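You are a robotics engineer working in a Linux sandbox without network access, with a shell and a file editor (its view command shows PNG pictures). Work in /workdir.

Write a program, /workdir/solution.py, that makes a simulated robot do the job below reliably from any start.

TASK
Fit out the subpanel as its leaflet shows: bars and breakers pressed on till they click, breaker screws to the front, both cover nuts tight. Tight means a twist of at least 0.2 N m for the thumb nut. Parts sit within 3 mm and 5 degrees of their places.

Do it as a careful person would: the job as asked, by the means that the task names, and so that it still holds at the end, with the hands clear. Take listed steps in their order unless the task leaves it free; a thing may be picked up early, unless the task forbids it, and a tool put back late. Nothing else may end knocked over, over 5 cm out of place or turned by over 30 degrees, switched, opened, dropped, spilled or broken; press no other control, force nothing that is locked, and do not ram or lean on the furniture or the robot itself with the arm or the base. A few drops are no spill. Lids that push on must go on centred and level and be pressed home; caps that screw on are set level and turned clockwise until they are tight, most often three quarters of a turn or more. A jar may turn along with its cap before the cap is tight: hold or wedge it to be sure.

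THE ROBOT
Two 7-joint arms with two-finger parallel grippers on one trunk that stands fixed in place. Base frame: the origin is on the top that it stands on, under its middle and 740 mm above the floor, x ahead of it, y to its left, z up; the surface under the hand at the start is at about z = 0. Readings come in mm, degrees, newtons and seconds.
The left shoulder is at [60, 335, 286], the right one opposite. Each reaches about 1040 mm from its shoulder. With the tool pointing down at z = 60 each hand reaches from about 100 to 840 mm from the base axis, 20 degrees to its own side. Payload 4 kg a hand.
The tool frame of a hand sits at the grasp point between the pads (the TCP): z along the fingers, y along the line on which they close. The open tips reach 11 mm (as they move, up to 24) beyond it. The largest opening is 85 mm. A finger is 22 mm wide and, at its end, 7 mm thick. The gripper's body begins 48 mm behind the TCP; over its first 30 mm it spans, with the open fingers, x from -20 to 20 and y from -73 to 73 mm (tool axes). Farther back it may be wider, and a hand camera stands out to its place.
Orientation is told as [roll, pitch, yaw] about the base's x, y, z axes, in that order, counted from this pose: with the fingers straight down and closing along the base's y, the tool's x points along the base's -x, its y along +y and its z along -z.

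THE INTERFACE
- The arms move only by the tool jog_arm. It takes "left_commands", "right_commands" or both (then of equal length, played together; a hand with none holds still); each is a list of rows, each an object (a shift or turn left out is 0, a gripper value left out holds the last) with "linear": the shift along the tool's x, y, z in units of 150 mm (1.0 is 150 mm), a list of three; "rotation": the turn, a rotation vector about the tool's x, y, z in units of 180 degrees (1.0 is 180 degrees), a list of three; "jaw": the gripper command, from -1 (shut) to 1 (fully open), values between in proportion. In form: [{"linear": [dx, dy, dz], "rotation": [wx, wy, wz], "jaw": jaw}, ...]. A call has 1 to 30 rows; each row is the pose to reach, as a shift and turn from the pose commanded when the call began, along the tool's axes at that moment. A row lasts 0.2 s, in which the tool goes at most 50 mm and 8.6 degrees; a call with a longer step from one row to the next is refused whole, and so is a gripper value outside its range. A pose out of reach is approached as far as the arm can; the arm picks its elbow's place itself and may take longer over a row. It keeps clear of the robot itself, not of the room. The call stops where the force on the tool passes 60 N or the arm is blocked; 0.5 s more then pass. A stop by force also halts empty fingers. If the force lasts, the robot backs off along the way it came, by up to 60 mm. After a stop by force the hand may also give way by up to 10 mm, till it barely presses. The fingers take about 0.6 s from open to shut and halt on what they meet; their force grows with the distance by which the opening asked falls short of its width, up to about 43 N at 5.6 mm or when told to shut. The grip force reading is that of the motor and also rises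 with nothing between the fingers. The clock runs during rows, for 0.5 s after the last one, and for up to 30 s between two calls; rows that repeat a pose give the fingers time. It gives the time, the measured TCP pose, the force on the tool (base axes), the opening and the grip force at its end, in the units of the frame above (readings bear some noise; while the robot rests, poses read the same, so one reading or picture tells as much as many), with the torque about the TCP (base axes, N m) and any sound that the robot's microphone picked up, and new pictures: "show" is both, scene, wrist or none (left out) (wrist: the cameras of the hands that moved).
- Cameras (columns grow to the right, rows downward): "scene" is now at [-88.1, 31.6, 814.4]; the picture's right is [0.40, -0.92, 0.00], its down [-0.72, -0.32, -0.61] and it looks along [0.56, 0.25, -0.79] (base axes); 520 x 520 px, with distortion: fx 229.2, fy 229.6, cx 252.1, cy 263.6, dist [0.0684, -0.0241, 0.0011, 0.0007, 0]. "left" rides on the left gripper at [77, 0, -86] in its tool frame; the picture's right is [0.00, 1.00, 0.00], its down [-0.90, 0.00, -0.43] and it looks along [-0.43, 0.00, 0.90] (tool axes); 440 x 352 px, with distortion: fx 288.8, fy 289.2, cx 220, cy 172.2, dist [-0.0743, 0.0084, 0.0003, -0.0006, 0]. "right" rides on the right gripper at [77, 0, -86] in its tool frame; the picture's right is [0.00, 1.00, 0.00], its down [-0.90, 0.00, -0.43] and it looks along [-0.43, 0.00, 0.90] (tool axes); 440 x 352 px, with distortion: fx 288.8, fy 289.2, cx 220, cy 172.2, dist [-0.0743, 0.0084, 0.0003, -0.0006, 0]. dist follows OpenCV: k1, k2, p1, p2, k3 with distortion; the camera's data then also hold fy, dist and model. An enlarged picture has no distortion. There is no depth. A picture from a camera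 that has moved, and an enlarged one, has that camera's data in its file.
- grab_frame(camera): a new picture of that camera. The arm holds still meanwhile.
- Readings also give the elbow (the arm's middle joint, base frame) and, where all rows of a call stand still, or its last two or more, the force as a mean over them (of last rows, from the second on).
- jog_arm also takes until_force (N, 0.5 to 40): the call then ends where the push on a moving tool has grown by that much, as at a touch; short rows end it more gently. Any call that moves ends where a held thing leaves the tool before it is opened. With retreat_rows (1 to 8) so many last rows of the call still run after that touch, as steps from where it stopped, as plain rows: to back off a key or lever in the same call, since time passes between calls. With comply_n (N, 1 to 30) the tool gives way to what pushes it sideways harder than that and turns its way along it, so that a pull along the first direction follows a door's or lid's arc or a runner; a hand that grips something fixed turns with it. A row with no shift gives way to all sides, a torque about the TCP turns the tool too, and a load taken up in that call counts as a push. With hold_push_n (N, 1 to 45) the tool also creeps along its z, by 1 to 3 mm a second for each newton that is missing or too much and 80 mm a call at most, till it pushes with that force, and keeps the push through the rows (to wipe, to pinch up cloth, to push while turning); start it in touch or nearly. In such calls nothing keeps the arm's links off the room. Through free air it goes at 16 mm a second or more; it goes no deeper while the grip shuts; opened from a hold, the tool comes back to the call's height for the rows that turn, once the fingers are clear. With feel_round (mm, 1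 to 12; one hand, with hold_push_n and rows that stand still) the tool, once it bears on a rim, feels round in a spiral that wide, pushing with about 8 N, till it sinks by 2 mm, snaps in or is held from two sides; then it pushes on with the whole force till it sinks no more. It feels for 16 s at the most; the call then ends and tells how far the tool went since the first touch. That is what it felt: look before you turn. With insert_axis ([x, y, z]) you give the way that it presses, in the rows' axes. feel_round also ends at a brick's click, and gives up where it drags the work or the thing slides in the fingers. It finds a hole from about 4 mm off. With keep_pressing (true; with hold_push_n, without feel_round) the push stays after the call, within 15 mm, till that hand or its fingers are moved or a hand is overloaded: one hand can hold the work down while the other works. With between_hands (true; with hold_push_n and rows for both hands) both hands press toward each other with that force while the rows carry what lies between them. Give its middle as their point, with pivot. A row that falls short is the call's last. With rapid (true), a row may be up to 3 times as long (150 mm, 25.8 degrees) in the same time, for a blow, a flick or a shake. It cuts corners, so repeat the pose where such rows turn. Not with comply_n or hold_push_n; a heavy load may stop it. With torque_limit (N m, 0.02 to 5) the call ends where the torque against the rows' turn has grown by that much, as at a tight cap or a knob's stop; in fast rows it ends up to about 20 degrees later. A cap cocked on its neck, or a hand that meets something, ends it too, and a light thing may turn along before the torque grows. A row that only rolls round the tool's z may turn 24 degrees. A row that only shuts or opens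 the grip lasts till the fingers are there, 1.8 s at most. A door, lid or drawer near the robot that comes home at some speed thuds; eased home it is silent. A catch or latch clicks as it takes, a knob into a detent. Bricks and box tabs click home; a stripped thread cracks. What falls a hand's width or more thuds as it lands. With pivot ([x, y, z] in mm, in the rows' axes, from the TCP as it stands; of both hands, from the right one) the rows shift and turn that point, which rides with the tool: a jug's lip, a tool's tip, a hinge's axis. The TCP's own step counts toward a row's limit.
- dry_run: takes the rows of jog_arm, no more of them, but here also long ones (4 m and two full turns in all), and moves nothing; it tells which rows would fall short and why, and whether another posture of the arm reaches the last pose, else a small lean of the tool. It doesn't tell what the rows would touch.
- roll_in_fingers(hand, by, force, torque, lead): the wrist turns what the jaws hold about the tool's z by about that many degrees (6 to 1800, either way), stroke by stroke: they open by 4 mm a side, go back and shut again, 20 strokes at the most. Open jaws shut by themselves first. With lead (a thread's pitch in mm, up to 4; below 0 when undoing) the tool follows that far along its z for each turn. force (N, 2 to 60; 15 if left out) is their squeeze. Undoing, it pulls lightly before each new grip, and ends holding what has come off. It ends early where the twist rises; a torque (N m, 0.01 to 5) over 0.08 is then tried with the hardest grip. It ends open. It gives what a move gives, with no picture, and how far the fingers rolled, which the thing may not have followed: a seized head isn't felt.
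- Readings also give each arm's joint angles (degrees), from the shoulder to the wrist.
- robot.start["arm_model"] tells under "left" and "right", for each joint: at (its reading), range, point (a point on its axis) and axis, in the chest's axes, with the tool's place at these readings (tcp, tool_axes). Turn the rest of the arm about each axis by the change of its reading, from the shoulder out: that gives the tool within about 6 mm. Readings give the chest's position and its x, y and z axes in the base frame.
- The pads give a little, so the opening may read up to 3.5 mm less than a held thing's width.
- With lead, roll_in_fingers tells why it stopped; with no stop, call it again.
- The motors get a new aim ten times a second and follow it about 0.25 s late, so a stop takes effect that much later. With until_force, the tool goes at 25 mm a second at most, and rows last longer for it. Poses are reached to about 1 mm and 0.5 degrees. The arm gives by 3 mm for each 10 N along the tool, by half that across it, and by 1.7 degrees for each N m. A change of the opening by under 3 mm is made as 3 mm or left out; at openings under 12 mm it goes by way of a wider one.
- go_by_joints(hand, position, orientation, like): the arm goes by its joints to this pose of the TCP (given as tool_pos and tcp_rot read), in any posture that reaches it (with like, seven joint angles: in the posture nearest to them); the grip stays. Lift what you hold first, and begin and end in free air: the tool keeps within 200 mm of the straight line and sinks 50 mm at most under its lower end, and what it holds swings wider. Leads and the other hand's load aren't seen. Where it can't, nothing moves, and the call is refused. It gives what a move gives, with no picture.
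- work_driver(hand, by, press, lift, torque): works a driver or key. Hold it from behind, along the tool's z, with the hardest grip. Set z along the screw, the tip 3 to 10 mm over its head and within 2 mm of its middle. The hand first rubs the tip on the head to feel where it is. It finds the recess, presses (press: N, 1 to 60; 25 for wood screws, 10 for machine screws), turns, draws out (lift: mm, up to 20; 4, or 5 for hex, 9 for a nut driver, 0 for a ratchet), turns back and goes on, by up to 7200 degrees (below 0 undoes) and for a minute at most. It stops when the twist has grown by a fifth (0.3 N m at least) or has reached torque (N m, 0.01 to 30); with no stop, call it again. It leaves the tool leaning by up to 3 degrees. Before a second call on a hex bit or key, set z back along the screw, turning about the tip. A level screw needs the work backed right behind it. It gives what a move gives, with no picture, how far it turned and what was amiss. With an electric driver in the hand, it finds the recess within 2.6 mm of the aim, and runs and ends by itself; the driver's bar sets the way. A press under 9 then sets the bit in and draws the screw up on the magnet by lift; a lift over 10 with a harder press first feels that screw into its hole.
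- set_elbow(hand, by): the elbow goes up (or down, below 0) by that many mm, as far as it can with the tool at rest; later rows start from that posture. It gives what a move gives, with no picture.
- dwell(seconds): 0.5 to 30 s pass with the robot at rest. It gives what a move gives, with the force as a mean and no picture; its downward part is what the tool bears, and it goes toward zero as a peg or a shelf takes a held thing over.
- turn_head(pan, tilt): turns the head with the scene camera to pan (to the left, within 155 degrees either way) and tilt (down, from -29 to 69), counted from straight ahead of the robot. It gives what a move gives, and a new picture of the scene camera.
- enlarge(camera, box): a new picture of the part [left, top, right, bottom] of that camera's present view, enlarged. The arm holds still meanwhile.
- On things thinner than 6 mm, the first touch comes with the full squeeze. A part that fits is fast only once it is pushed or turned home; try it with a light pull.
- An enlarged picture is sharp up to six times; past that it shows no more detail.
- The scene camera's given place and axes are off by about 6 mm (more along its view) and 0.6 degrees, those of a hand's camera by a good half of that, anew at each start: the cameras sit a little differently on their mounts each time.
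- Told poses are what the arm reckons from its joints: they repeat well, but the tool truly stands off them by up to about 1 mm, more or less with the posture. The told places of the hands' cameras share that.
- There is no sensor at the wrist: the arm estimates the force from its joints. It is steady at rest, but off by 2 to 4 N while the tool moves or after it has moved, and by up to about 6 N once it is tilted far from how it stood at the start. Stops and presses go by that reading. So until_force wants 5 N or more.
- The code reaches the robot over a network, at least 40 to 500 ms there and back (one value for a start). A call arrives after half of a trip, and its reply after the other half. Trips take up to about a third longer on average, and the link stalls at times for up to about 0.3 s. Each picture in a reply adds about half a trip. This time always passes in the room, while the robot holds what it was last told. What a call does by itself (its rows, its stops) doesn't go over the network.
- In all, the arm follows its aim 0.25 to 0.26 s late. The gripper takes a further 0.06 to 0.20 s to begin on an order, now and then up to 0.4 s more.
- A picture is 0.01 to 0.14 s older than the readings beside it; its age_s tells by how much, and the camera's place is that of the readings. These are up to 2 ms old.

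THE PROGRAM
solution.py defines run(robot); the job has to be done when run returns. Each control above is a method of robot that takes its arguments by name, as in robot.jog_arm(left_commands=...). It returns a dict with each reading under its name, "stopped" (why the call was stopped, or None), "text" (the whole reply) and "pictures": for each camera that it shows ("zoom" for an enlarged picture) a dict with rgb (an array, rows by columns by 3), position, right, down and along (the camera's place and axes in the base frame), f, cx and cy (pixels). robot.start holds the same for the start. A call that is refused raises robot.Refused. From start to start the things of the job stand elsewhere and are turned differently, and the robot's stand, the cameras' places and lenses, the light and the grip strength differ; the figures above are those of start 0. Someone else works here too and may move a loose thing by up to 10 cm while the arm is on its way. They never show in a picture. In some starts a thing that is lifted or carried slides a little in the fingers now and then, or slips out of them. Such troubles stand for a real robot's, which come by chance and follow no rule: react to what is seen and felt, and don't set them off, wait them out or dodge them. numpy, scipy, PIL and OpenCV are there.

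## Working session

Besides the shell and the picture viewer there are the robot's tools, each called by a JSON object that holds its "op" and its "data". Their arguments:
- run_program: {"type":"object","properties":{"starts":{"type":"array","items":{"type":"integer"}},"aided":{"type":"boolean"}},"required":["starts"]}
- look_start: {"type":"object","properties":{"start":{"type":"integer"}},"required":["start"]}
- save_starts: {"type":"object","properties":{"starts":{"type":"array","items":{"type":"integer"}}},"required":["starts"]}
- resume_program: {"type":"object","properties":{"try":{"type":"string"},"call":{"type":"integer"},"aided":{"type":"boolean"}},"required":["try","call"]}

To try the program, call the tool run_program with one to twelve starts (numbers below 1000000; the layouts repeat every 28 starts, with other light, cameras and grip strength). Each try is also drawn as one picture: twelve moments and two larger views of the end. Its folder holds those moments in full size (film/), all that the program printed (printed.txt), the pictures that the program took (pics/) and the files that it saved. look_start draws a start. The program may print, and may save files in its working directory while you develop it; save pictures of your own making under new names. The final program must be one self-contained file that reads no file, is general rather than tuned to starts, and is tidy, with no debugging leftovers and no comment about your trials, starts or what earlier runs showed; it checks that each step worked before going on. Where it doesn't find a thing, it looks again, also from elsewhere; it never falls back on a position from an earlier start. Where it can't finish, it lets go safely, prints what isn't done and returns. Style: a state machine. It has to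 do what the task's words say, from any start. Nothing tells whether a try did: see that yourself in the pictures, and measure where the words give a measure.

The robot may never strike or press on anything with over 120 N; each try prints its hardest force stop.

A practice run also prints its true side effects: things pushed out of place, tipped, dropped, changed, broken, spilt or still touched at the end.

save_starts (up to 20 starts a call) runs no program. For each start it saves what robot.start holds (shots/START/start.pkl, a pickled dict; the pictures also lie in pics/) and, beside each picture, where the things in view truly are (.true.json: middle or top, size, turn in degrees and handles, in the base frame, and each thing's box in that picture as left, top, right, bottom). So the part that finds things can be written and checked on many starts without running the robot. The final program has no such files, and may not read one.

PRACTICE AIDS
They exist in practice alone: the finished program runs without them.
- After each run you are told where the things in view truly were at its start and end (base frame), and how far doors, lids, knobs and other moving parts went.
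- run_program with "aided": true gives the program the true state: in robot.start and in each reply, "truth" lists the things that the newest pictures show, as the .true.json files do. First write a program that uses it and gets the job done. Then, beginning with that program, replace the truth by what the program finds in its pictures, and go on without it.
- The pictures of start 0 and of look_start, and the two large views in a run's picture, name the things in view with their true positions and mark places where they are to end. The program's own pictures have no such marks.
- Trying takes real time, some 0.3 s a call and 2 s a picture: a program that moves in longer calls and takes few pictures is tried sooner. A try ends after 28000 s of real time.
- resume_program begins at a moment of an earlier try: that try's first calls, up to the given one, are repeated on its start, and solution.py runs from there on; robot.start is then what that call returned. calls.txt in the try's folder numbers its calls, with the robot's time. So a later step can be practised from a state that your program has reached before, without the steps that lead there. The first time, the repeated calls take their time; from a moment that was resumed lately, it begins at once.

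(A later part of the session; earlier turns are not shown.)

```bash
cd /workdir/dev; cat p6.py d1.py
```

```text
# ---------------------------------------------------------------- the job

CLEAR = 93.0   # height above all that stands on the table or in the box
PATIENCE = 45  # effort allowed for one step: a choice counts one, a trouble three

# Where the camera looks, from how far, and the hand's spin and tilt
LOOKOUTS = [((480, 320, 0), 340, 0, 25), ((260, 260, 0), 420, 0, 0), ((660, 300, 0), 340, 0, 25),
            ((800, 250, 0), 350, 0, 25), ((960, 260, 0), 350, 0, 40)]
CLOSE_LOOKOUTS = [((x, y, 0), 250, 0, tilt) for y in (385, 160)
                  for x, tilt in ((400, 15), (530, 25), (660, 25), (780, 25), (890, 35), (990, 52))]
SIDE_LOOKOUTS = [((x, 330, 0), 280, 70, 0) for x in (400, 550, 700)] + [((250, 330, 0), 330, 0, -10)]
SIDES_OF_BOX = [(300, 80, 0), (290, 0, 45), (250, 0, 0), (290, -60, 0)]

SLIDES = (0, 4, 8, 12)  # how far a part may have slid down between the pads
NUDGES = [(0, 0, 0), (0, 0, 0), (1.3, 0, 0), (-1.3, 0, 0), (0, 1.3, 0), (0, -1.3, 0)]


class Job:
    """The state machine: each state is a method that returns the next one."""

    def __init__(self, robot):
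        self.arm, self.world, self.steps = Arm(robot), None, leaflet()
        self.move = self.held = self.goal = self.lost_at = None
        self.checked, self.effort, self.attempt, self.dropped = [], 0, 0, False

    def run(self):
        state = self.prepare
        while state:
            try:
                state = state()
            except Trouble as trouble:
                print(f'Trouble in {state.__name__}: {trouble}')
                self.effort += 3
                state = self.recover if self.effort < PATIENCE else self.give_up if self.effort < PATIENCE + 12 else None
        print('Not done: ' + ', '.join(kind for kind, _ in self.steps) if self.steps else 'The subpanel is fitted out.')

    # ------------------------------------------------------------ helpers

    def above(self, T, mind_leaflets=True):
        """The pose over T in which the hand and its load pass over everything."""
        cloud = hand_points(0, FULL_OPENING)
        if self.held is not None:
            cloud = np.vstack([cloud, apply(self.held, self.move.part.shape.corners())])
        T = raised(T, max(CLEAR - apply(T, cloud)[:, 2].min(), 0))
        if self.world and mind_leaflets:
            T = pose((0, max(4 - self.world.leaflet_gap(apply(T, cloud)), 0), 0)) @ T
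        return T

    def rise(self):
        top = self.above(self.arm.aim, False)
        if top[2, 3] > self.arm.aim[2, 3] + 3:
            self.arm.go(top, step=20)

    def travel(self, target, opening=None):
        """Takes the hand over everything to the pose above a target."""
        arm, end = self.arm, self.above(target, False)
        self.rise()
        arm.lift_elbow()
        path = [self.above(T) for T in arm.line(arm.aim, end, 35)[:-1]]
        for _ in range(2):
            arm.go(*path, end, opening=opening)
            if np.abs(arm.tool - end)[:3, 3].max() < 4 and np.abs(turn_of(inv(end) @ arm.tool)).max() < 3:
                return
            arm.aim, path = arm.tool, []
        raise Trouble('the arm fell short of its aim')

    def gaze(self, point, distance, spin, tilt, points=None):
        self.travel(self.arm.gazing(np.asarray(point, float), distance, spin, tilt), FULL_OPENING)
        self.arm.call('dwell', seconds=0.5)
        return self.arm.look(points)

    def needed(self):
        return Counter(kind for kind, _ in self.steps)

    def missing(self):
        return self.needed() - Counter(part.kind for part in self.world.loose)

    def measure_held(self, view):
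        """Finds how the part sits in the fingers."""
        arm, part = self.arm, self.move.part
        pads, family = arm.tool @ pose((0, 0, tip_of(self.move.width) - 7)), FAMILY[part.kind]
        slack = (3, 1.5, 3, 0.6, 1.5 if family in ('bar', 'cover') else 0.25, 0.1 if family == 'nut' else 0.6)
        fits = [fit(part.shape, raised(arm.tool @ self.held, -slide), [view], self.world.things(), slack,
                    (3, 2, 1.2, 0.8, 0.6), pads) for slide in SLIDES]
        T, support = max(fits, key=lambda result: result[1] + 0.05 * (result is fits[0]))
        if support > GONE:
            self.held = inv(arm.tool) @ T

    def holds(self):
        return self.held is not None and abs(self.arm.opening - self.move.width) < 6

    def let_go(self, play):
        """Eases off, opens the fingers a little and tells where that left the part."""
        arm = self.arm
        arm.go(arm.tool)
        left_at, self.held = arm.tool @ self.held, None
        arm.grip(self.move.width + 2 * play)
        return left_at

    def step_done(self):
        self.world.fitted.append((self.move.part.shape, self.world.box @ self.steps.pop(0)[1]))
        self.effort = 0
        return self.choose

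    # ------------------------------------------------------------ finding things

    def prepare(self):
        self.arm.park_right_arm()
        self.arm.unwind()
        return self.find_box

    def find_box(self):
        """Finds the box, and uses it to learn how the camera sits on the hand."""
        for lookout in [((560, 250, 0), 400, 0, 25)] + LOOKOUTS:
            view = self.gaze(*lookout)
            for _, box in Pattern('box').search(view, 1)[:1]:
                middle, corners = apply(box, (0, 0, 20)), apply(box, SHAPES['box'].corners(5))
                result = calibrate([self.gaze(middle, *side, corners) for side in SIDES_OF_BOX], box)
                if result:
                    self.arm.mount, self.world = result[0], World(result[1])
                    return self.survey
        raise Trouble("the box wasn't found")

    def survey(self):
        views = [self.gaze(*lookout) for lookout in LOOKOUTS]
        for view in views:
            self.world.take_in(view, self.needed())
        self.world.note_leaflets(views)
        return self.search

    def search(self):
        """Looks from more and more places till every part that is still needed has been found."""
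        lookouts = SIDE_LOOKOUTS + CLOSE_LOOKOUTS
        if self.lost_at is not None:
            lookouts = sorted(LOOKOUTS + lookouts, key=lambda lookout: np.linalg.norm(lookout[0] - self.lost_at) - lookout[1])
        for lookout in lookouts:
            if self.missing():
                self.world.take_in(self.gaze(*lookout), self.needed(), self.dropped)
        self.checked, self.dropped = [], bool(self.missing())
        return self.choose

    # ------------------------------------------------------------ picking up

    def choose(self):
        self.effort += 1
        if not self.steps or self.effort > PATIENCE:
            return self.finish
        self.move = self.world.plan(*self.steps[0])
        if self.move is None:
            self.effort += 12
            self.lost_at = self.world.box[:3, 3]
            raise Trouble(f'no {self.steps[0][0]} was found that can be grasped')
        if self.move.part not in self.checked:
            return self.inspect
        self.checked = []
        return self.drag if self.move.purpose == 'drag' else self.grasp

    def inspect(self):
        """Looks at the chosen part and its neighbours from close by."""
        part, world = self.move.part, self.world
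        self.travel(part.pose @ self.move.grasp, FULL_OPENING)
        missing, self.lost_at = self.missing(), part.middle
        world.take_in(self.arm.look(apply(part.pose, part.shape.corners(50))), self.needed())
        self.checked.append(part)
        return self.search if self.missing() - missing else self.choose

    def grasp(self):
        arm, move, part = self.arm, self.move, self.move.part
        target, pads = part.pose @ move.grasp, (0, 0, tip_of(move.width))
        self.travel(target, move.opening)
        arm.trim(self.above(target, False), pads, 0.9)
        if arm.shift((0, 0, target[2, 3] - arm.tool[2, 3]), 5, touch=8) and arm.tool[2, 3] > target[2, 3] + 2:
            part.failed.append(move.grasp)
            raise Trouble(f'the fingers met something on the way to the {part.kind}')
        arm.trim(target, pads, 0.9)
        view = arm.look(apply(part.pose, part.shape.corners(6)))
        seen = measure(view, part.kind, part.pose, self.world.things(part), part.slack)
        if seen.in_sight > 0.25:
            moved = np.linalg.norm(apply(seen.pose @ move.grasp, pads) - apply(target, pads))
            if seen.score < GONE or moved > 3:
                raise Trouble(f'the {part.kind} has moved')
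            part.pose = seen.pose
        self.held = inv(arm.tool) @ part.pose
        arm.grip(0)
        if not self.holds():
            self.held = None
            part.failed.append(move.grasp)
            raise Trouble(f'the fingers missed the {part.kind}')
        self.world.loose.remove(part)
        return self.carry

    def drag(self):
        """Draws a part away from the wall under the finger tips."""
        arm, move, part = self.arm, self.move, self.move.part
        start = part.pose @ move.grasp
        self.travel(start, 0)
        arm.go(raised(start, -5), step=4, touch=6)
        if abs(arm.tool[2, 3] - start[2, 3]) > 3.5:
            raise Trouble(f'the finger tips missed the {part.kind}')
        arm.shift((0, 0, -2.5), 3)
        arm.shift((move.goal - part.pose)[:3, 3], 2)
        part.pose = move.goal
        return self.choose

    def carry(self):
        arm, move = self.arm, self.move
        escape, self.attempt = self.world.escape(move.part), 0
        arm.shift((0, 0, 2), 2)
        if escape.any():
            arm.shift(escape, 2)
        self.travel(move.goal @ inv(self.held))
        self.measure_held(arm.look(apply(arm.tool @ self.held, move.part.shape.corners(15))))
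        if not self.holds():
            raise Trouble(f'the {move.part.kind} has slipped')
        return self.align if move.purpose == 'fit' else self.set_down

    # ------------------------------------------------------------ putting down and fitting

    def set_down(self):
        """Stands the part on a free place of the table."""
        arm, world, move, part = self.arm, self.world, self.move, self.move.part
        wanted = move.goal if move.purpose == 'set down' else part.pose
        goal = None
        if part.kind != 'cover':
            places, cost = world.free_places(part)
            cost += np.linalg.norm((places - wanted)[:, :2], axis=(1, 2)) / 20
            goal = world.put_down(part, inv(self.held), move.width, places, cost)
        goal = wanted if goal is None else goal
        target = goal @ inv(self.held)
        self.travel(target)
        arm.go(raised(target, -4), step=4, touch=6)
        if arm.tool[2, 3] > target[2, 3] + 12 and goal is not wanted and self.effort < PATIENCE:
            world.avoid.append(goal[:3, 3])
            raise Trouble(f'the {part.kind} met something on its way down')
        self.let_go(6)
        part.pose, part.failed = goal, []
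        world.loose.append(part)
        return self.choose if self.effort < PATIENCE else self.give_up

    def align(self):
        """Holds the part just over its seat, and measures both in one picture."""
        arm, world, part = self.arm, self.world, self.move.part
        (kind, seat), fitting = self.steps[0], FITTING[FAMILY[part.kind]]
        if not world.can_fit(kind, seat, inv(self.held)[None], np.array([self.move.width]), 0.5)[0]:
            raise Trouble(f'the {kind} sits badly in the fingers')
        goal = world.seated(kind, seat, inv(self.held))
        aside = pose(-4 * world.box[:3, 0] * (kind in CAPS))
        hover = aside @ raised(goal @ inv(self.held), fitting.entry + 5)
        if not self.attempt:
            self.travel(hover)
        if arm.go(hover, step=5, touch=8):
            arm.shift((0, 0, 3), 3)
        view = arm.look(np.vstack([apply(arm.tool @ self.held, part.shape.corners(8)), apply(goal, part.shape.corners(22))]))
        self.measure_held(view)
        others = world.things()[1:] + [(part.shape, arm.tool @ self.held)]
        box, support = fit(SHAPES['box'], world.box, [view], others, (2, 2, 0.4, 0.15, 0.15, 0.15), (2.5, 1.5, 1, 0.7),
                           pose(goal[:3, 3]))
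        self.goal = pose(NUDGES[self.attempt]) @ (box @ inv(world.box) if support > 0.4 else np.eye(4)) @ goal
        target = raised(self.goal @ inv(self.held), fitting.entry + 3)
        if not arm.go(target, step=3, touch=8):
            arm.trim(target, self.held[:3, 3], 0.45)
        return self.insert

    def insert(self):
        """Lowers the part into its guides and presses it home."""
        arm, kind = self.arm, self.move.part.kind
        fitting, unloaded, clicks = FITTING[FAMILY[kind]], arm.force[2], arm.clicks

        def height():
            return (arm.tool @ self.held - self.goal)[2, 3]

        def home():
            return arm.clicks > clicks if fitting.clicks else height() < fitting.rest + 1 and push > 0.3 * fitting.push

        arm.shift((0, 0, fitting.rest - height() - 3), 4, touch=8)
        for _ in range(12):
            push = arm.force[2] - unloaded
            limit = min(fitting.push, 51 if height() < fitting.guided else 18)
            if home() or push > limit or height() < fitting.rest - 5:
                break
            depth = np.clip((limit + 4 - push) / 3.2, 1.5, 8)
            outward = unit((arm.tool[:3, 3] - SHOULDER) * (1, 1, 0))
            arm.shift(depth * (0.12 * outward - (0, 0, 1)), 2)
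        if (home() and height() < 6) if fitting.clicks else height() < fitting.rest + 2.5:
            return self.tighten if kind == 'nut' else self.release
        self.attempt += 1
        arm.go(arm.tool)
        arm.shift((0, 0, fitting.entry + 5 - height()), 4)
        if self.attempt == len(NUDGES) or not self.holds():
            raise Trouble(f"the {kind} won't go home")
        return self.align

    def release(self):
        self.let_go(4.5)
        self.rise()
        return self.step_done if FITTING[FAMILY[self.move.part.kind]].clicks else self.verify

    def tighten(self):
        """Turns the nut down its stud till the twist rises."""
        arm, fitting = self.arm, FITTING['nut']
        self.let_go(6)
        centred = pose(self.goal[:3, 3] + (0, 0, fitting.rest + 5 + tip_of(self.move.width)), stance(0))
        arm.go(centred, touch=8)
        arm.trim(centred, within=0.5)
        for _ in range(5):
            stopped = arm.call('roll_in_fingers', hand='left', by=1800, force=15, lead=1.0, torque=0.45)
            arm.aim = arm.tool
            if stopped:
                break
        self.rise()
        arm.unwind()
        if not stopped or 'rose to the torque' not in stopped:
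            raise Trouble("the nut didn't come tight")
        return self.verify

    def verify(self):
        """Checks in a picture that the part has stayed in its seat."""
        arm, part = self.arm, self.move.part
        self.travel(self.arm.aim, FULL_OPENING)
        view = arm.look(apply(self.goal, part.shape.corners(20)))
        seen = max((measure(view, part.kind, raised(self.goal, z), self.world.things(), (1, 1, 5, 2, 2, 2))
                    for z in (0, 5)), key=lambda s: s.score)
        if seen.score > SEEN and np.linalg.norm((seen.pose - self.goal)[:3, 3]) > 2.8:
            part.pose = seen.pose
            self.world.loose.append(part)
            raise Trouble(f"the {part.kind} isn't in its seat")
        return self.step_done

    # ------------------------------------------------------------ mending and ending

    def recover(self):
        """Gets clear, puts down what is held, and looks afresh."""
        arm = self.arm
        arm.aim = arm.tool
        if self.held is not None and not self.holds():
            self.lost_at, self.held, self.dropped = (arm.tool @ self.held)[:3, 3] * (1, 1, 0), None, True
        self.rise()
        self.checked = []
        if self.held is not None:
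            return self.set_down
        return self.search if self.world else self.find_box

    def give_up(self):
        self.arm.aim = self.arm.tool
        if self.holds():
            self.rise()
            return self.set_down
        self.held = None
        return self.finish

    def finish(self):
        """Takes the open hand up and away from the work."""
        self.rise()
        self.arm.go(raised(self.arm.aim, max(260 - self.arm.aim[2, 3], 0)), opening=FULL_OPENING)


def run(robot):
    Job(robot).run()


# ================================================================ development logging
import pickle, time as _time
np.set_printoptions(suppress=True,linewidth=220,precision=1)
T0=_time.time(); LOG=open('log.txt','w'); DEV=SimpleNamespace(n=0,state='',view=None,items=[],calls=0,t=0,job=None)
def L(*a): print(*a,file=LOG,flush=True)
def P(T): return f'{T[:3,3].round(1)}{turn_of(T).round(1)}'
def KIND(s): return next((k for k in SHAPES if SHAPES[k] is s),'?')
def _flush():
    v=DEV.view
    if v is None: return
    k=1.5; im=cv2.resize(v.rgb.clip(0,255).astype(np.uint8),None,fx=k,fy=k,interpolation=cv2.INTER_CUBIC)
    for kind,T in DEV.items[-14:]:
        p=v.project(apply(T,SHAPES[kind].points)); d,_=cast([(SHAPES[kind],T)]+v.hand,v.origin,v.rays(p))
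        for q in p[(d>np.linalg.norm(apply(T,SHAPES[kind].points)-v.origin,axis=1)-.5)&v.shows(p)]: cv2.circle(im,tuple(np.int32(((q+.5)*k-.5)*8)),5,(0,255,0),-1,cv2.LINE_AA,3)
    cv2.imwrite(v.name+'.jpg',im[...,::-1]); DEV.view=None
_look=Arm.look
def look(self,points=None):
    _flush(); v=_look(self,points); DEV.calls+=1; DEV.n+=1; v.name=f'v{DEV.n:03d}_{DEV.state}'; DEV.view,DEV.items=v,[]; j=DEV.job
    L(f'   look {v.name} f={v.focal:.0f} call {DEV.calls}')
    w=j.world
    pickle.dump(dict(view=v.__dict__|dict(hand=None,rgb=cv2.imencode('.png',v.rgb.astype(np.uint8))[1]),tool=self.tool,opening=self.opening,held=j.held,goal=j.goal,
       move=j.move and j.move._replace(part=(j.move.part.kind,j.move.part.pose))._asdict(),nsteps=len(j.steps),
       world=w and dict(box=w.box,loose=[(p.kind,p.pose,p.score) for p in w.loose],fitted=[(KIND(s),T) for s,T in w.fitted],foot=w.leaflet_foot)),open(v.name+'.pkl','wb'))
    return v
Arm.look=look
_call=Arm.call
def call(self,name,**k):
    if _time.time()-T0>3300 or DEV.calls>1500: raise SystemExit('watchdog')
    r=_call(self,name,**k); DEV.calls+=1; y=self.reply; DEV.t=y['time']
    extra=' | '.join(l for l in y['text'].split('\n') if l.startswith(('heard','stops','fingers','strokes')) or 'short' in l)
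    s,l=spin_and_lean(self.tool)
    L(f"   {DEV.calls} t={y['time']:.0f} {name[:4]}{len(k.get('left_commands',[])) or ''}{'T' if 'until_force' in k else ''} p={self.tool[:3,3]} s={s:.0f} l={l.round()} e={(self.tool-self.aim)[:3,3]} F={self.force} w={self.opening} g={y['left_gripper_force']} j={np.round(y['left_joint angles']).astype(int).tolist()}",(r or '')[:110] if r and 'as was asked' not in r else 'TOUCH' if r else '',extra[:200])
    return r
Arm.call=call
_confirm=World.confirm
def confirm(self,view,part):
    T,kind=part.pose,part.kind; DEV.last=None; r=_confirm(self,view,part)
    if DEV.last and (not r or DEV.state=='inspect' and part is DEV.job.move.part or np.abs(part.pose-T).max()>2.5 or kind!=part.kind):
        L(f'     confirm {kind} {T[:2,3]} -> {DEV.last.kind} score {DEV.last.score:.2f} sight {DEV.last.in_sight:.2f} moved {P(inv(T)@DEV.last.pose)}',r,'' if part in self.loose else 'REMOVED')
    if r and view is DEV.view: DEV.items.append((part.kind,part.pose))
    return r
World.confirm=confirm
_take=World.take_in
def take_in(self,view,needed,fallen=False):
    old={p:(p.kind,p.pose) for p in self.loose}; t=_time.process_time(); _take(self,view,needed,fallen)
    D=lambda p:f'{p.kind} {p.pose[:3,3].round()} {yaw_of(p.pose):.0f} up{p.pose[2,2]:.1f} s{p.score:.2f}'
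    new=[p for p in self.loose if p not in old or np.abs(p.pose-old[p][1]).max()>4]
    L(f'     take_in {view.name} {_time.process_time()-t:.1f}s fallen={fallen} new',[D(p) for p in new],'gone',[D(p) for p in old if p not in self.loose],'missing',dict(needed-Counter(p.kind for p in self.loose)))
    if view is DEV.view: DEV.items+=[(p.kind,p.pose) for p in new]
World.take_in=take_in
_measure=measure
def measure(view,kind,T,others,slack,**o):
    r=DEV.last=_measure(view,kind,T,others,slack,**o); DEV.all.append(r)
    if DEV.state in('grasp','verify'): L(f'     measure {kind} score {r.score:.2f} sight {r.in_sight:.2f} moved {P(inv(T)@r.pose)}'); DEV.items.append((kind,r.pose))
    return r
DEV.all=[]; DEV.sup=[]
_mh=Job.measure_held
def measure_held(self,view):
    h=self.held; DEV.sup=[]; _mh(self,view)
    L(f'     held {self.move.part.kind} change {P(inv(h)@self.held)} supports {np.round(DEV.sup,2).tolist()}'); DEV.items.append((self.move.part.kind,self.arm.tool@self.held))
Job.measure_held=measure_held
_fit=fit
def fit(shape,T,*a,**k):
    r=_fit(shape,T,*a,**k); DEV.sup.append(r[1])
    if shape is SHAPES['box']: L(f'     box support {r[1]:.2f} change {P(inv(T)@r[0])}'); DEV.items.append(('box',r[0]))
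    return r
def _wrap(name):
    f=getattr(Job,name)
    def g(self):
        DEV.state,DEV.job=name,self; m=self.move
        L(f'{name} [{self.steps[0][0] if self.steps else ""} #{21-len(self.steps)}] t={DEV.t:.0f} effort={self.effort}')
        if name=='insert': L('     start',P(inv(self.goal)@self.arm.tool@self.held))
        try: r=f(self)
        except Trouble as e: L('  TROUBLE',e); print(f'[step {21-len(self.steps)} call {DEV.calls} view {DEV.n}]',end=' '); raise
        if name=='insert' and self.held is not None: L('     end',P(inv(self.goal)@self.arm.tool@self.held))
        if name=='find_box': L('     mount',P(self.arm.mount),'box',P(self.world.box))
        if name=='choose' and self.steps: m=self.move; s,l=spin_and_lean(m.part.pose@m.grasp); L(f'     plan {m.purpose} {m.part.kind} {m.part.pose[:3,3]} yaw {yaw_of(m.part.pose):.0f} w {m.width:.0f}/{m.opening:.0f} spin {s:.0f} lean {l} to {m.goal[:2,3]}')
        return r
    g.__name__=name; setattr(Job,name,g)
for _n in 'prepare find_box survey search choose inspect grasp drag carry set_down align insert release tighten verify recover give_up finish'.split(): _wrap(_n)
def run(robot):
    t=_time.time(); DEV.calls=2
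    try: Job(robot).run()
    finally: _flush(); print(f'robot time {DEV.t:.0f} real {_time.time()-t:.0f} cpu {_time.process_time():.0f} views {DEV.n} calls {DEV.calls}')
```

```bash
cd /workdir; ls runs | tail -20; cat > /tmp/st.py <<'E'
import re,sys,glob
from collections import Counter
for run in sorted(glob.glob('/workdir/runs/%s_*'%sys.argv[1])):
    try: L=open(run+'/log.txt').read().split('\n')
    except: continue
    out=[];st=None;ins=Counter()
    for l in L:
        m=re.match(r'(\w+) \[(.*) #(\d+)\]',l)
        if m:
            st=m.groups()
            if st[0]=='insert': ins[(st[1],st[2])]+=1
        m=re.match(r'\s+held (.*) change \[(.*?)\]\[(.*?)\] supports (.*)',l)
        if m:
            t=[float(x) for x in m.group(2).split()];r=[float(x) for x in m.group(3).split()]
            if max(map(abs,t))>2.2 or max(map(abs,r))>1.5: out.append(f'{st[0][:2]}#{st[2]} {m.group(1)} {t}{r}')
    print(run[-10:],'retries',{k:v for k,v in ins.items() if v>1}); print('   ','; '.join(out))
E
python /tmp/st.py 020; cat dev/lg.sh dev/t12.py dev/off.py dev/sub.py
```

```text
013_start0
014_start0
015_start0
016_start0
017_start0
018_start0
019_start0
019_start1
019_start3
019_start4
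020_start0
020_start1
020_start2
020_start4
020_start6
020_start7
020_start8
020_start9
021_start4
022_start8
020_start0 retries {('nut', '19'): 37}
    ca#3 grommet [-0.7, -0.8, -4.5][-0.3, -0.0, -0.1]; ca#3 grommet [-0.5, -1.3, -4.2][0.0, 0.1, -0.1]; ca#7 red [-0.7, -0.5, -7.2][0.1, 0.1, -0.3]; ca#12 white [-0.1, -0.7, -2.7][-0.1, 0.2, -0.2]; ca#15 blue [-0.3, -1.7, -5.9][0.0, 0.2, -0.0]
020_start1 retries {('main', '6'): 4}
    al#6 main [1.0, -0.2, 5.5][-0.0, 0.1, -0.3]; ca#8 yellow [-0.1, -0.4, -6.1][-0.1, 0.3, -0.1]
020_start2 retries {('main', '6'): 4}
    al#6 main [-0.7, 0.5, 2.3][0.1, -0.0, -0.1]; ca#16 yellow [-0.1, -0.5, -5.7][-0.0, -0.3, -0.1]
020_start4 retries {}
    
020_start6 retries {('yellow', '13'): 2}
    
020_start7 retries {}
    
020_start8 retries {('cover', '18'): 2, ('nut', '19'): 5}
    al#18 cover [1.3, -0.1, 0.3][-0.3, -4.3, -0.0]
020_start9 retries {('main', '6'): 4, ('white', '10'): 7}
    ca#10 white [0.0, 0.3, -5.8][0.0, 0.2, 0.4]; al#10 white [0.2, -0.3, -4.5][-0.0, 0.0, -0.3]; al#10 white [-0.8, -0.1, -5.9][-0.0, 0.0, 0.0]; ca#14 blue [0.7, 1.1, -9.9][0.1, -0.0, 0.0]; al#15 blue [0.8, -0.0, -5.8][-0.1, -0.0, 0.3]
#!/bin/bash
# lg.sh run firstcall nlines [width]: log excerpt from a call number on
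f=/workdir/runs/$1/log.txt; n=$(awk -v c=$2 '$1+0>=c && $2 ~ /^t=/ {print NR; exit}' $f)
sed -n "$n,$((n+$3))p" $f | grep -v "dwel\|^   look" | sed 's/ e=\[[^]]*\]//; s/ j=\[[^]]*\]//; s/stops so far.*//; s/  */ /g; s/\[ /[/g' | cut -c1-${4:-170}
from off import *
ref=pickle.load(open('../tmp/ref.pkl','rb'))
def desc(m):
    T=m.part.pose@m.grasp; s,l=spin_and_lean(T); s2,l2=spin_and_lean(m.goal@m.grasp)
    return f'{m.purpose:8} {m.part.kind:11} at {m.part.pose[:2,3].round()} yaw {yaw_of(m.part.pose):4.0f} w{m.width:.0f}/{m.opening:.0f} spin {s:4.0f} lean {l.round()} tcp {m.grasp[:3,3].round()} -> {m.goal[:2,3].round()} yaw {yaw_of(m.goal):4.0f} spin {s2:4.0f}'
def simulate(box,parts,foot,verbose):
    w=World(box); w.leaflet_foot=foot; w.loose=[Part(k,T) for k,T in parts]; n=0; worst=0
    for kind,seat in leaflet():
        for _ in range(8):
            t=time.time(); m=w.plan(kind,seat); t=time.time()-t; worst=max(worst,t); n+=1
            if m is None: print('   NO PLAN',kind,[p.pose[:2,3].round() for p in w.loose if p.kind==kind]); return
            if verbose or m.purpose!='fit': print(f'  {t:4.1f}s',desc(m))
            if m.purpose=='fit': w.loose.remove(m.part); w.fitted.append((m.part.shape,m.goal)); break
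            m.part.pose=m.goal
        else: print('   LOOP',kind); return
    print('   moves',n,'worst',round(worst,1))
if __name__=='__main__':
  for s in map(int,sys.argv[2:]):
    print(s); simulate(*ref[s],int(sys.argv[1]))
import pickle,glob,sys,time,json
for _f in sorted(glob.glob('/workdir/dev/p[0-9].py')): exec(compile(open(_f).read(),_f,'exec'))
from lib import rpy2R
def hand_of(l):
    T=pose(l['left_tool_pos'],rpy2R(l['left_tcp_rot'])); w=l['left_width']/2
    s=Shape(); tip=24.3-0.94*(57.15-np.sqrt(57.15**2-(w-4.9)**2))
    for k in (-1,1):
        s.block((-13,13),(k*(w-2),k*(w+9)),(tip-40,tip+2),UNKNOWN,edges=None)
        s.block((-20,20),(k*(w-3),k*(w+35)),(tip-75,tip-33),UNKNOWN,edges=None)
    return [(s,T)]
def load(f,mount=np.eye(4)):
    d=pickle.load(open(f,'rb')); v=View(d['pic'],mount,hand_of(d['last'])); v.d=d; return v
def overlay(v,items,k=2):
    im=cv2.resize(v.rgb.clip(0,255).astype(np.uint8),None,fx=k,fy=k,interpolation=cv2.INTER_CUBIC)
    for shape,T in items:
        e=Edges(v,shape,T,[o for o in items if o[1] is not T]+v.hand)
        if len(e.points)<2: continue
        e.find(T,0.8)
        for p,w,m in zip(v.project(apply(T,e.points)),e.weight,e.misses(T)):
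            c=(0,255,0) if (w>0 and abs(m)<0.45) else (255,0,0) if w>0 else (255,0,255)
            cv2.circle(im,tuple(np.int32(((p+.5)*k-.5)*8)),8,c,-1,cv2.LINE_AA,3)
    return im[...,::-1].copy()
np.set_printoptions(suppress=True,linewidth=160,precision=2)
def loadv(f):
    if not f.endswith('.pkl'): f=glob.glob(f+'*.pkl')[0]
    d=pickle.load(open(f,'rb')); v=View.__new__(View); v.__dict__.update(d['view']); v.rgb=cv2.imdecode(v.rgb,1).astype(np.float32)
    v.hand=[(finger_shape(d['opening']),d['tool'])]; v.d=d; return v
def world_of(v):
    d=v.d['world']; w=World(d['box']); w.loose=[Part(*a) for a in d['loose']]; w.fitted=[(SHAPES[k],T) for k,T in d['fitted']]; w.leaflet_foot=d['foot']; return w
def sub(f,*pairs):
    s=open(f).read()
    for a,b in pairs:
        assert s.count(a)==1,(f,a,s.count(a))
        s=s.replace(a,b)
    open(f,'w').write(s)
```

```bash
cd /workdir; cat dev/x6.py | head -70; cut -c1-260 runs/022_start8/printed.txt | head -60
```

```text
np.set_printoptions(suppress=True,linewidth=220,precision=1)
def run(robot):
    a=Arm(robot)
    def show(t): 
        s,l=spin_and_lean(a.tool); print(t,f"t={a.reply['time']:.0f} p={a.tool[:3,3]} s={s:.0f} l={l.round()} e={(a.tool-a.aim)[:3,3]} F={a.force} M={np.round(a.reply['left_wrist_torque'],2).tolist()} j={np.round(a.reply['left_joint angles']).astype(int).tolist()}")
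    if a.reply['time']<500:
        a.aim=pose((1.2,-.3,-19))@a.tool; show('0')
        u=unit((a.tool[:3,3]-SHOULDER)*(1,1,0))
        for k in range(5): a.shift(-2.5*u,2); show('in')
        a.go(a.tool,step=4); show('unload')
        for k in range(4): a.shift(6*(-0.5*u-(0,0,1)),2); show('ff')
        a.go(a.tool,step=4); a.grip(53); a.shift((0,0,120),20)
        for T in [pose((950,150,170),stance(-23,(-21,-51))),pose((720,370,160),stance(-23,(-21,-51))),pose((725,366,160),stance(0))]: a.go(T); show('go')
        for T in [pose((560,335,280),stance(0))]:
            r=Rotation.from_matrix(T[:3,:3]@np.diag([-1.,1,-1])).as_euler('xyz',degrees=True)
            try:
                print(a.call('go_by_joints',hand='left',position=T[:3,3].tolist(),orientation=r.tolist(),like=[0,30,0,80,0,70,0])); a.aim=T; show('joints'); print(a.reply['text'][:200])
            except robot.Refused as e: print('refused',e)
        a.shift((0,0,-30),20); show('down')
        for T in [pose((950,150,170),stance(-23,(-21,-51))),pose((720,370,160),stance(-23,(-21,-51)))]: a.go(T); show('go')
        for T in [pose((560,335,280),stance(0))]:
            try:
                print(a.call('go_by_joints',hand='left',position=T[:3,3].tolist(),orientation=r.tolist(),like=[0,30,0,80,0,70,0])); a.aim=T; show('joints')
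            except robot.Refused as e: print('refused',e)
        return
    home=a.tool
    for off in [(0,0),(0,-2),(3,-2),(-3,-2),(0,-5)]:
        a.go(pose((*off,0))@home,step=3); show(f'start {off}')
        r=a.call('jog_arm',left_commands=[{}]*3,hold_push_n=8,feel_round=4); a.aim=a.tool; show('felt'); print('   ',r,'|',[l for l in a.reply['text'].split('\n') if not l.startswith(('left_','right_','chest','head','time'))])
        a.call('dwell',seconds=0.5); show('dwell')
        a.shift((0,0,home[2,3]-a.tool[2,3]),3); show('up')
start (0, 0) t=879 p=[696.4 260.  100.9] s=0 l=[ 0. -0.] e=[0. 0. 0.] F=[ 0.3 -0.8  0. ] M=[0.15, 0.28, 0.1] j=[0, 57, -17, 55, 15, 70, -15]
felt t=884 p=[694.6 261.5  89.5] s=0 l=[-0. -1.] e=[0. 0. 0.] F=[ 1.2 -1.4 -0.3] M=[0.32, 0.35, -0.1] j=[-1, 57, -17, 57, 15, 67, -14]
    stopped in row 3 (left hand): it sank and bears again, or is held from two sides; the commanded pose is now the measured one | ["left joints allow a turn about the tool's z of: [210.0, -190.0]", 'the left tool went since the first touch: [-2.7, 1.3, -5.7]'
dwell t=885 p=[694.6 261.5  89.5] s=0 l=[-0. -0.] e=[0. 0. 0.] F=[ 1.4 -1.5 -0.5] M=[0.32, 0.36, -0.11] j=[-1, 57, -17, 57, 15, 67, -14]
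up t=887 p=[694.1 261.4 101.1] s=0 l=[-1. -0.] e=[-0.5 -0.1  0.2] F=[ 0.6 -0.7 -2.8] M=[0.15, 0.31, -0.24] j=[-1, 56, -17, 57, 14, 68, -14]
start (0, -2) t=888 p=[696.2 258.5 100.9] s=0 l=[-0. -0.] e=[-0.2  0.5  0. ] F=[-0.3  0.1 -2.2] M=[-0.08, 0.15, -0.19] j=[0, 57, -16, 55, 15, 69, -14]
felt t=895 p=[694.3 261.4  89. ] s=-0 l=[-1. -0.] e=[0. 0. 0.] F=[ 0.6 -1.7 -1. ] M=[0.21, 0.1, 0.07] j=[-1, 57, -16, 57, 14, 67, -14]
    stopped in row 3 (left hand): it sank and bears again, or is held from two sides; the commanded pose is now the measured one | ["left joints allow a turn about the tool's z of: [210.0, -190.0]", 'the left tool went since the first touch: [-2.5, 3.2, -5.3]'
dwell t=896 p=[694.3 261.4  89. ] s=-0 l=[-1. -0.] e=[0. 0. 0.] F=[ 0.8 -1.5 -1.4] M=[0.24, 0.11, 0.07] j=[-1, 57, -16, 57, 14, 67, -14]
up t=897 p=[694.2 261.6 101. ] s=0 l=[-1. -0.] e=[-0.1  0.2  0.1] F=[ 0.6  0.5 -2.1] M=[0.1, 0.37, -0.19] j=[-1, 56, -16, 56, 14, 69, -14]
start (3, -2) t=899 p=[699.5 258.1 100.9] s=1 l=[-0. -0.] e=[0.1 0.1 0. ] F=[ 0.   1.  -2.2] M=[-0.2, 0.38, -0.14] j=[0, 57, -16, 54, 14, 70, -14]
felt t=906 p=[702.3 253.9  88.9] s=1 l=[ 0. -0.] e=[0. 0. 0.] F=[0.5 0.2 0.2] M=[-0.21, 0.21, 0.05] j=[1, 58, -15, 54, 14, 69, -14]
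    stopped in row 3 (left hand): it sank and bears again, or is held from two sides; the commanded pose is now the measured one | ["left joints allow a turn about the tool's z of: [210.0, -180.0]", 'the left tool went since the first touch: [2.9, -3.7, -5.4]'
dwell t=908 p=[702.3 253.9  88.9] s=1 l=[ 0. -0.] e=[0. 0. 0.] F=[ 0.2  0.5 -0.1] M=[-0.2, 0.21, 0.07] j=[1, 58, -15, 54, 14, 69, -14]
up t=909 p=[702.5 253.9 100.6] s=1 l=[ 0. -0.] e=[ 0.2  0.  -0.3] F=[-0.2 -0.3 -2.3] M=[0.07, -0.07, -0.3] j=[1, 58, -15, 53, 14, 70, -14]
start (-3, -2) t=911 p=[693.8 258.1 100.5] s=1 l=[ 0. -0.] e=[ 0.4  0.1 -0.4] F=[ 1.1 -1.1 -2.8] M=[0.44, 0.19, 0.01] j=[0, 56, -15, 56, 14, 69, -14]
felt t=918 p=[694.3 261.4  88.9] s=0 l=[-0. -0.] e=[0. 0. 0.] F=[ 1.  -0.9 -0.5] M=[0.11, 0.25, -0.01] j=[0, 57, -15, 57, 14, 67, -14]
    stopped in row 3 (left hand): it sank and bears again, or is held from two sides; the commanded pose is now the measured one | ["left joints allow a turn about the tool's z of: [210.0, -190.0]", 'the left tool went since the first touch: [0.3, 3.0, -5.1]',
dwell t=919 p=[694.3 261.4  88.9] s=0 l=[-0. -0.] e=[0. 0. 0.] F=[ 0.8 -0.8 -0.4] M=[0.13, 0.26, -0.01] j=[0, 57, -15, 57, 14, 67, -14]
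up t=921 p=[694.3 261.2 101. ] s=0 l=[-0. -0.] e=[ 0.  -0.2  0.1] F=[ 0.6 -0.3 -2.9] M=[0.14, 0.2, -0.25] j=[0, 56, -15, 56, 13, 69, -14]
start (0, -5) t=922 p=[696.2 255.1 100.4] s=0 l=[0. 0.] e=[-0.2  0.1 -0.5] F=[ 0.5  0.3 -2.8] M=[-0.1, 0.3, 0.03] j=[1, 57, -15, 55, 13, 70, -14]
felt t=930 p=[699.2 251.5  88.4] s=0 l=[ 1. -0.] e=[0. 0. 0.] F=[1.  0.7 0. ] M=[0.16, 0.21, -0.07] j=[2, 58, -14, 55, 14, 68, -15]
    stopped in row 3 (left hand): it sank and bears again, or is held from two sides; the commanded pose is now the measured one | ["left joints allow a turn about the tool's z of: [210.0, -180.0]", 'the left tool went since the first touch: [2.1, -3.4, -5.4]'
dwell t=931 p=[699.2 251.5  88.4] s=0 l=[ 1. -0.] e=[0. 0. 0.] F=[ 0.7  0.4 -0.8] M=[0.15, 0.19, -0.06] j=[2, 58, -14, 55, 14, 68, -15]
up t=933 p=[699.9 251.3 100.7] s=0 l=[ 1. -0.] e=[ 0.7 -0.2 -0.2] F=[-0.4 -1.1 -2.3] M=[0.32, 0.1, -0.32] j=[2, 57, -14, 54, 14, 70, -15]
```

```bash
cd /workdir/runs; for s in 0 1 2 4 6 7 8; do echo == $s; grep -h " roll\|TROUBLE.*nut\|measure nut" 020_start$s/log.txt | sed 's/ e=\[[^]]*\]//; s/ j=\[[^]]*\]//; s/stops so far.*//; s/  */ /g; s/\[ /[/g; s/ s=.* w=/ w=/' | cut -c1-210 | head -14; done
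```

```text
== 0
 measure nut score 0.92 sight 1.00 moved [-0.3 0.2 -0.1][-0. -0. 0.]
 551 t=1043 roll p=[696.9 259.8 92.8] w=38.0 g=0.1 fingers rolled: 910.0 | strokes: 6
 552 t=1114 roll p=[696.9 259.5 91.3] w=38.0 g=0.0 fingers rolled: 890.0 | strokes: 6
 553 t=1163 roll p=[697.3 259.6 91.1] w=38.3 g=0.0 the twist at the wrist rose to the torque asked for fingers rolled: 372.0 | strokes: 5
 measure nut score 0.85 sight 1.00 moved [-0.2 -1.5 -3. ][1.1 -0.6 -0. ]
 measure nut score 0.42 sight 1.00 moved [-0.5 -0.7 -1. ][0.6 -0.4 0. ]
 TROUBLE the nut isn't in its seat
 measure nut score 0.90 sight 1.00 moved [-0.6 -0.1 -0.1][0. -0. 0.3]
 TROUBLE the nut won't go home
 measure nut score 0.92 sight 1.00 moved [-0.4 -0.5 -0.1][0. -0. -0.]
 TROUBLE the nut won't go home
 measure nut score 0.92 sight 1.00 moved [-0.5 -0.2 -0.1][0. -0. -0.5]
 TROUBLE the nut won't go home
 measure nut score 0.88 sight 1.00 moved [-0.2 0.3 -0.1][0. 0. 0.1]
== 1
== 2
== 4
 measure nut score 0.97 sight 1.00 moved [-0.2 0.1 0. ][0. -0. 0.]
 527 t=926 roll p=[694.7 259.8 91.2] w=38.4 g=0.1 fingers rolled: 900.0 | strokes: 6
 528 t=998 roll p=[695.7 259.9 90.3] w=38.1 g=0.1 fingers rolled: 900.0 | strokes: 6
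 529 t=1047 roll p=[695.8 260.1 89.6] w=38.4 g=0.1 the twist at the wrist rose to the torque asked for fingers rolled: 372.0 | strokes: 5
 measure nut score 0.90 sight 1.00 moved [0.3 -0.4 -0.7][-0.6 0. 0. ]
 measure nut score 0.89 sight 1.00 moved [0.4 -0.4 -5.4][-0.6 0.1 -0. ]
 measure nut score 0.94 sight 1.00 moved [-0.3 0. 0. ][-0. -0. -0.]
 553 t=1141 roll p=[402.7 260. 91.4] w=38.7 g=0.0 fingers rolled: 960.0 | strokes: 6
 554 t=1213 roll p=[402.2 260.9 89.1] w=38.7 g=0.1 fingers rolled: 900.0 | strokes: 6
 555 t=1266 roll p=[402.5 260.1 88.8] w=39.0 g=0.0 the twist at the wrist rose to the torque asked for fingers rolled: 380.0 | strokes: 6
 measure nut score 0.92 sight 1.00 moved [0.3 0.2 -0.2][-0.3 0.2 -0. ]
 measure nut score 0.92 sight 1.00 moved [0.3 0. -4.8][0. 0.4 -0. ]
== 6
== 7
== 8
 measure nut score 0.90 sight 1.00 moved [-0.9 0.6 0.1][0. 0. -0.]
 523 t=889 roll p=[696.6 259.8 96.2] w=0.0 g=32.8 the jaws are shut, and hold nothing fingers rolled: 0.0 | strokes: 0
 TROUBLE the nut didn't come tight
 measure nut score 0.91 sight 1.00 moved [-0.5 1.1 0. ][-0. 0. -0.]
 640 t=1107 roll p=[696.3 262. 92.6] w=38.5 g=0.0 fingers rolled: 900.0 | strokes: 6
 641 t=1179 roll p=[696.3 261.4 89.3] w=38.1 g=0.0 fingers rolled: 900.0 | strokes: 6
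 642 t=1241 roll p=[696.9 261.5 87.3] w=37.6 g=0.0 fingers rolled: 720.0 | strokes: 5
 643 t=1263 roll p=[697. 260.9 87.3] w=39.2 g=0.0 the twist at the wrist rose to the torque asked for fingers rolled: 21.0 | strokes: 2
 measure nut score 0.90 sight 1.00 moved [0.4 0.3 -1.3][-0.6 -0.3 -0. ]
 measure nut score 0.90 sight 1.00 moved [0.6 0.3 -6. ][-0.6 -0.2 -0. ]
 TROUBLE no nut was found that can be grasped
 TROUBLE no nut was found that can be grasped
 TROUBLE no nut was found that can be grasped
```

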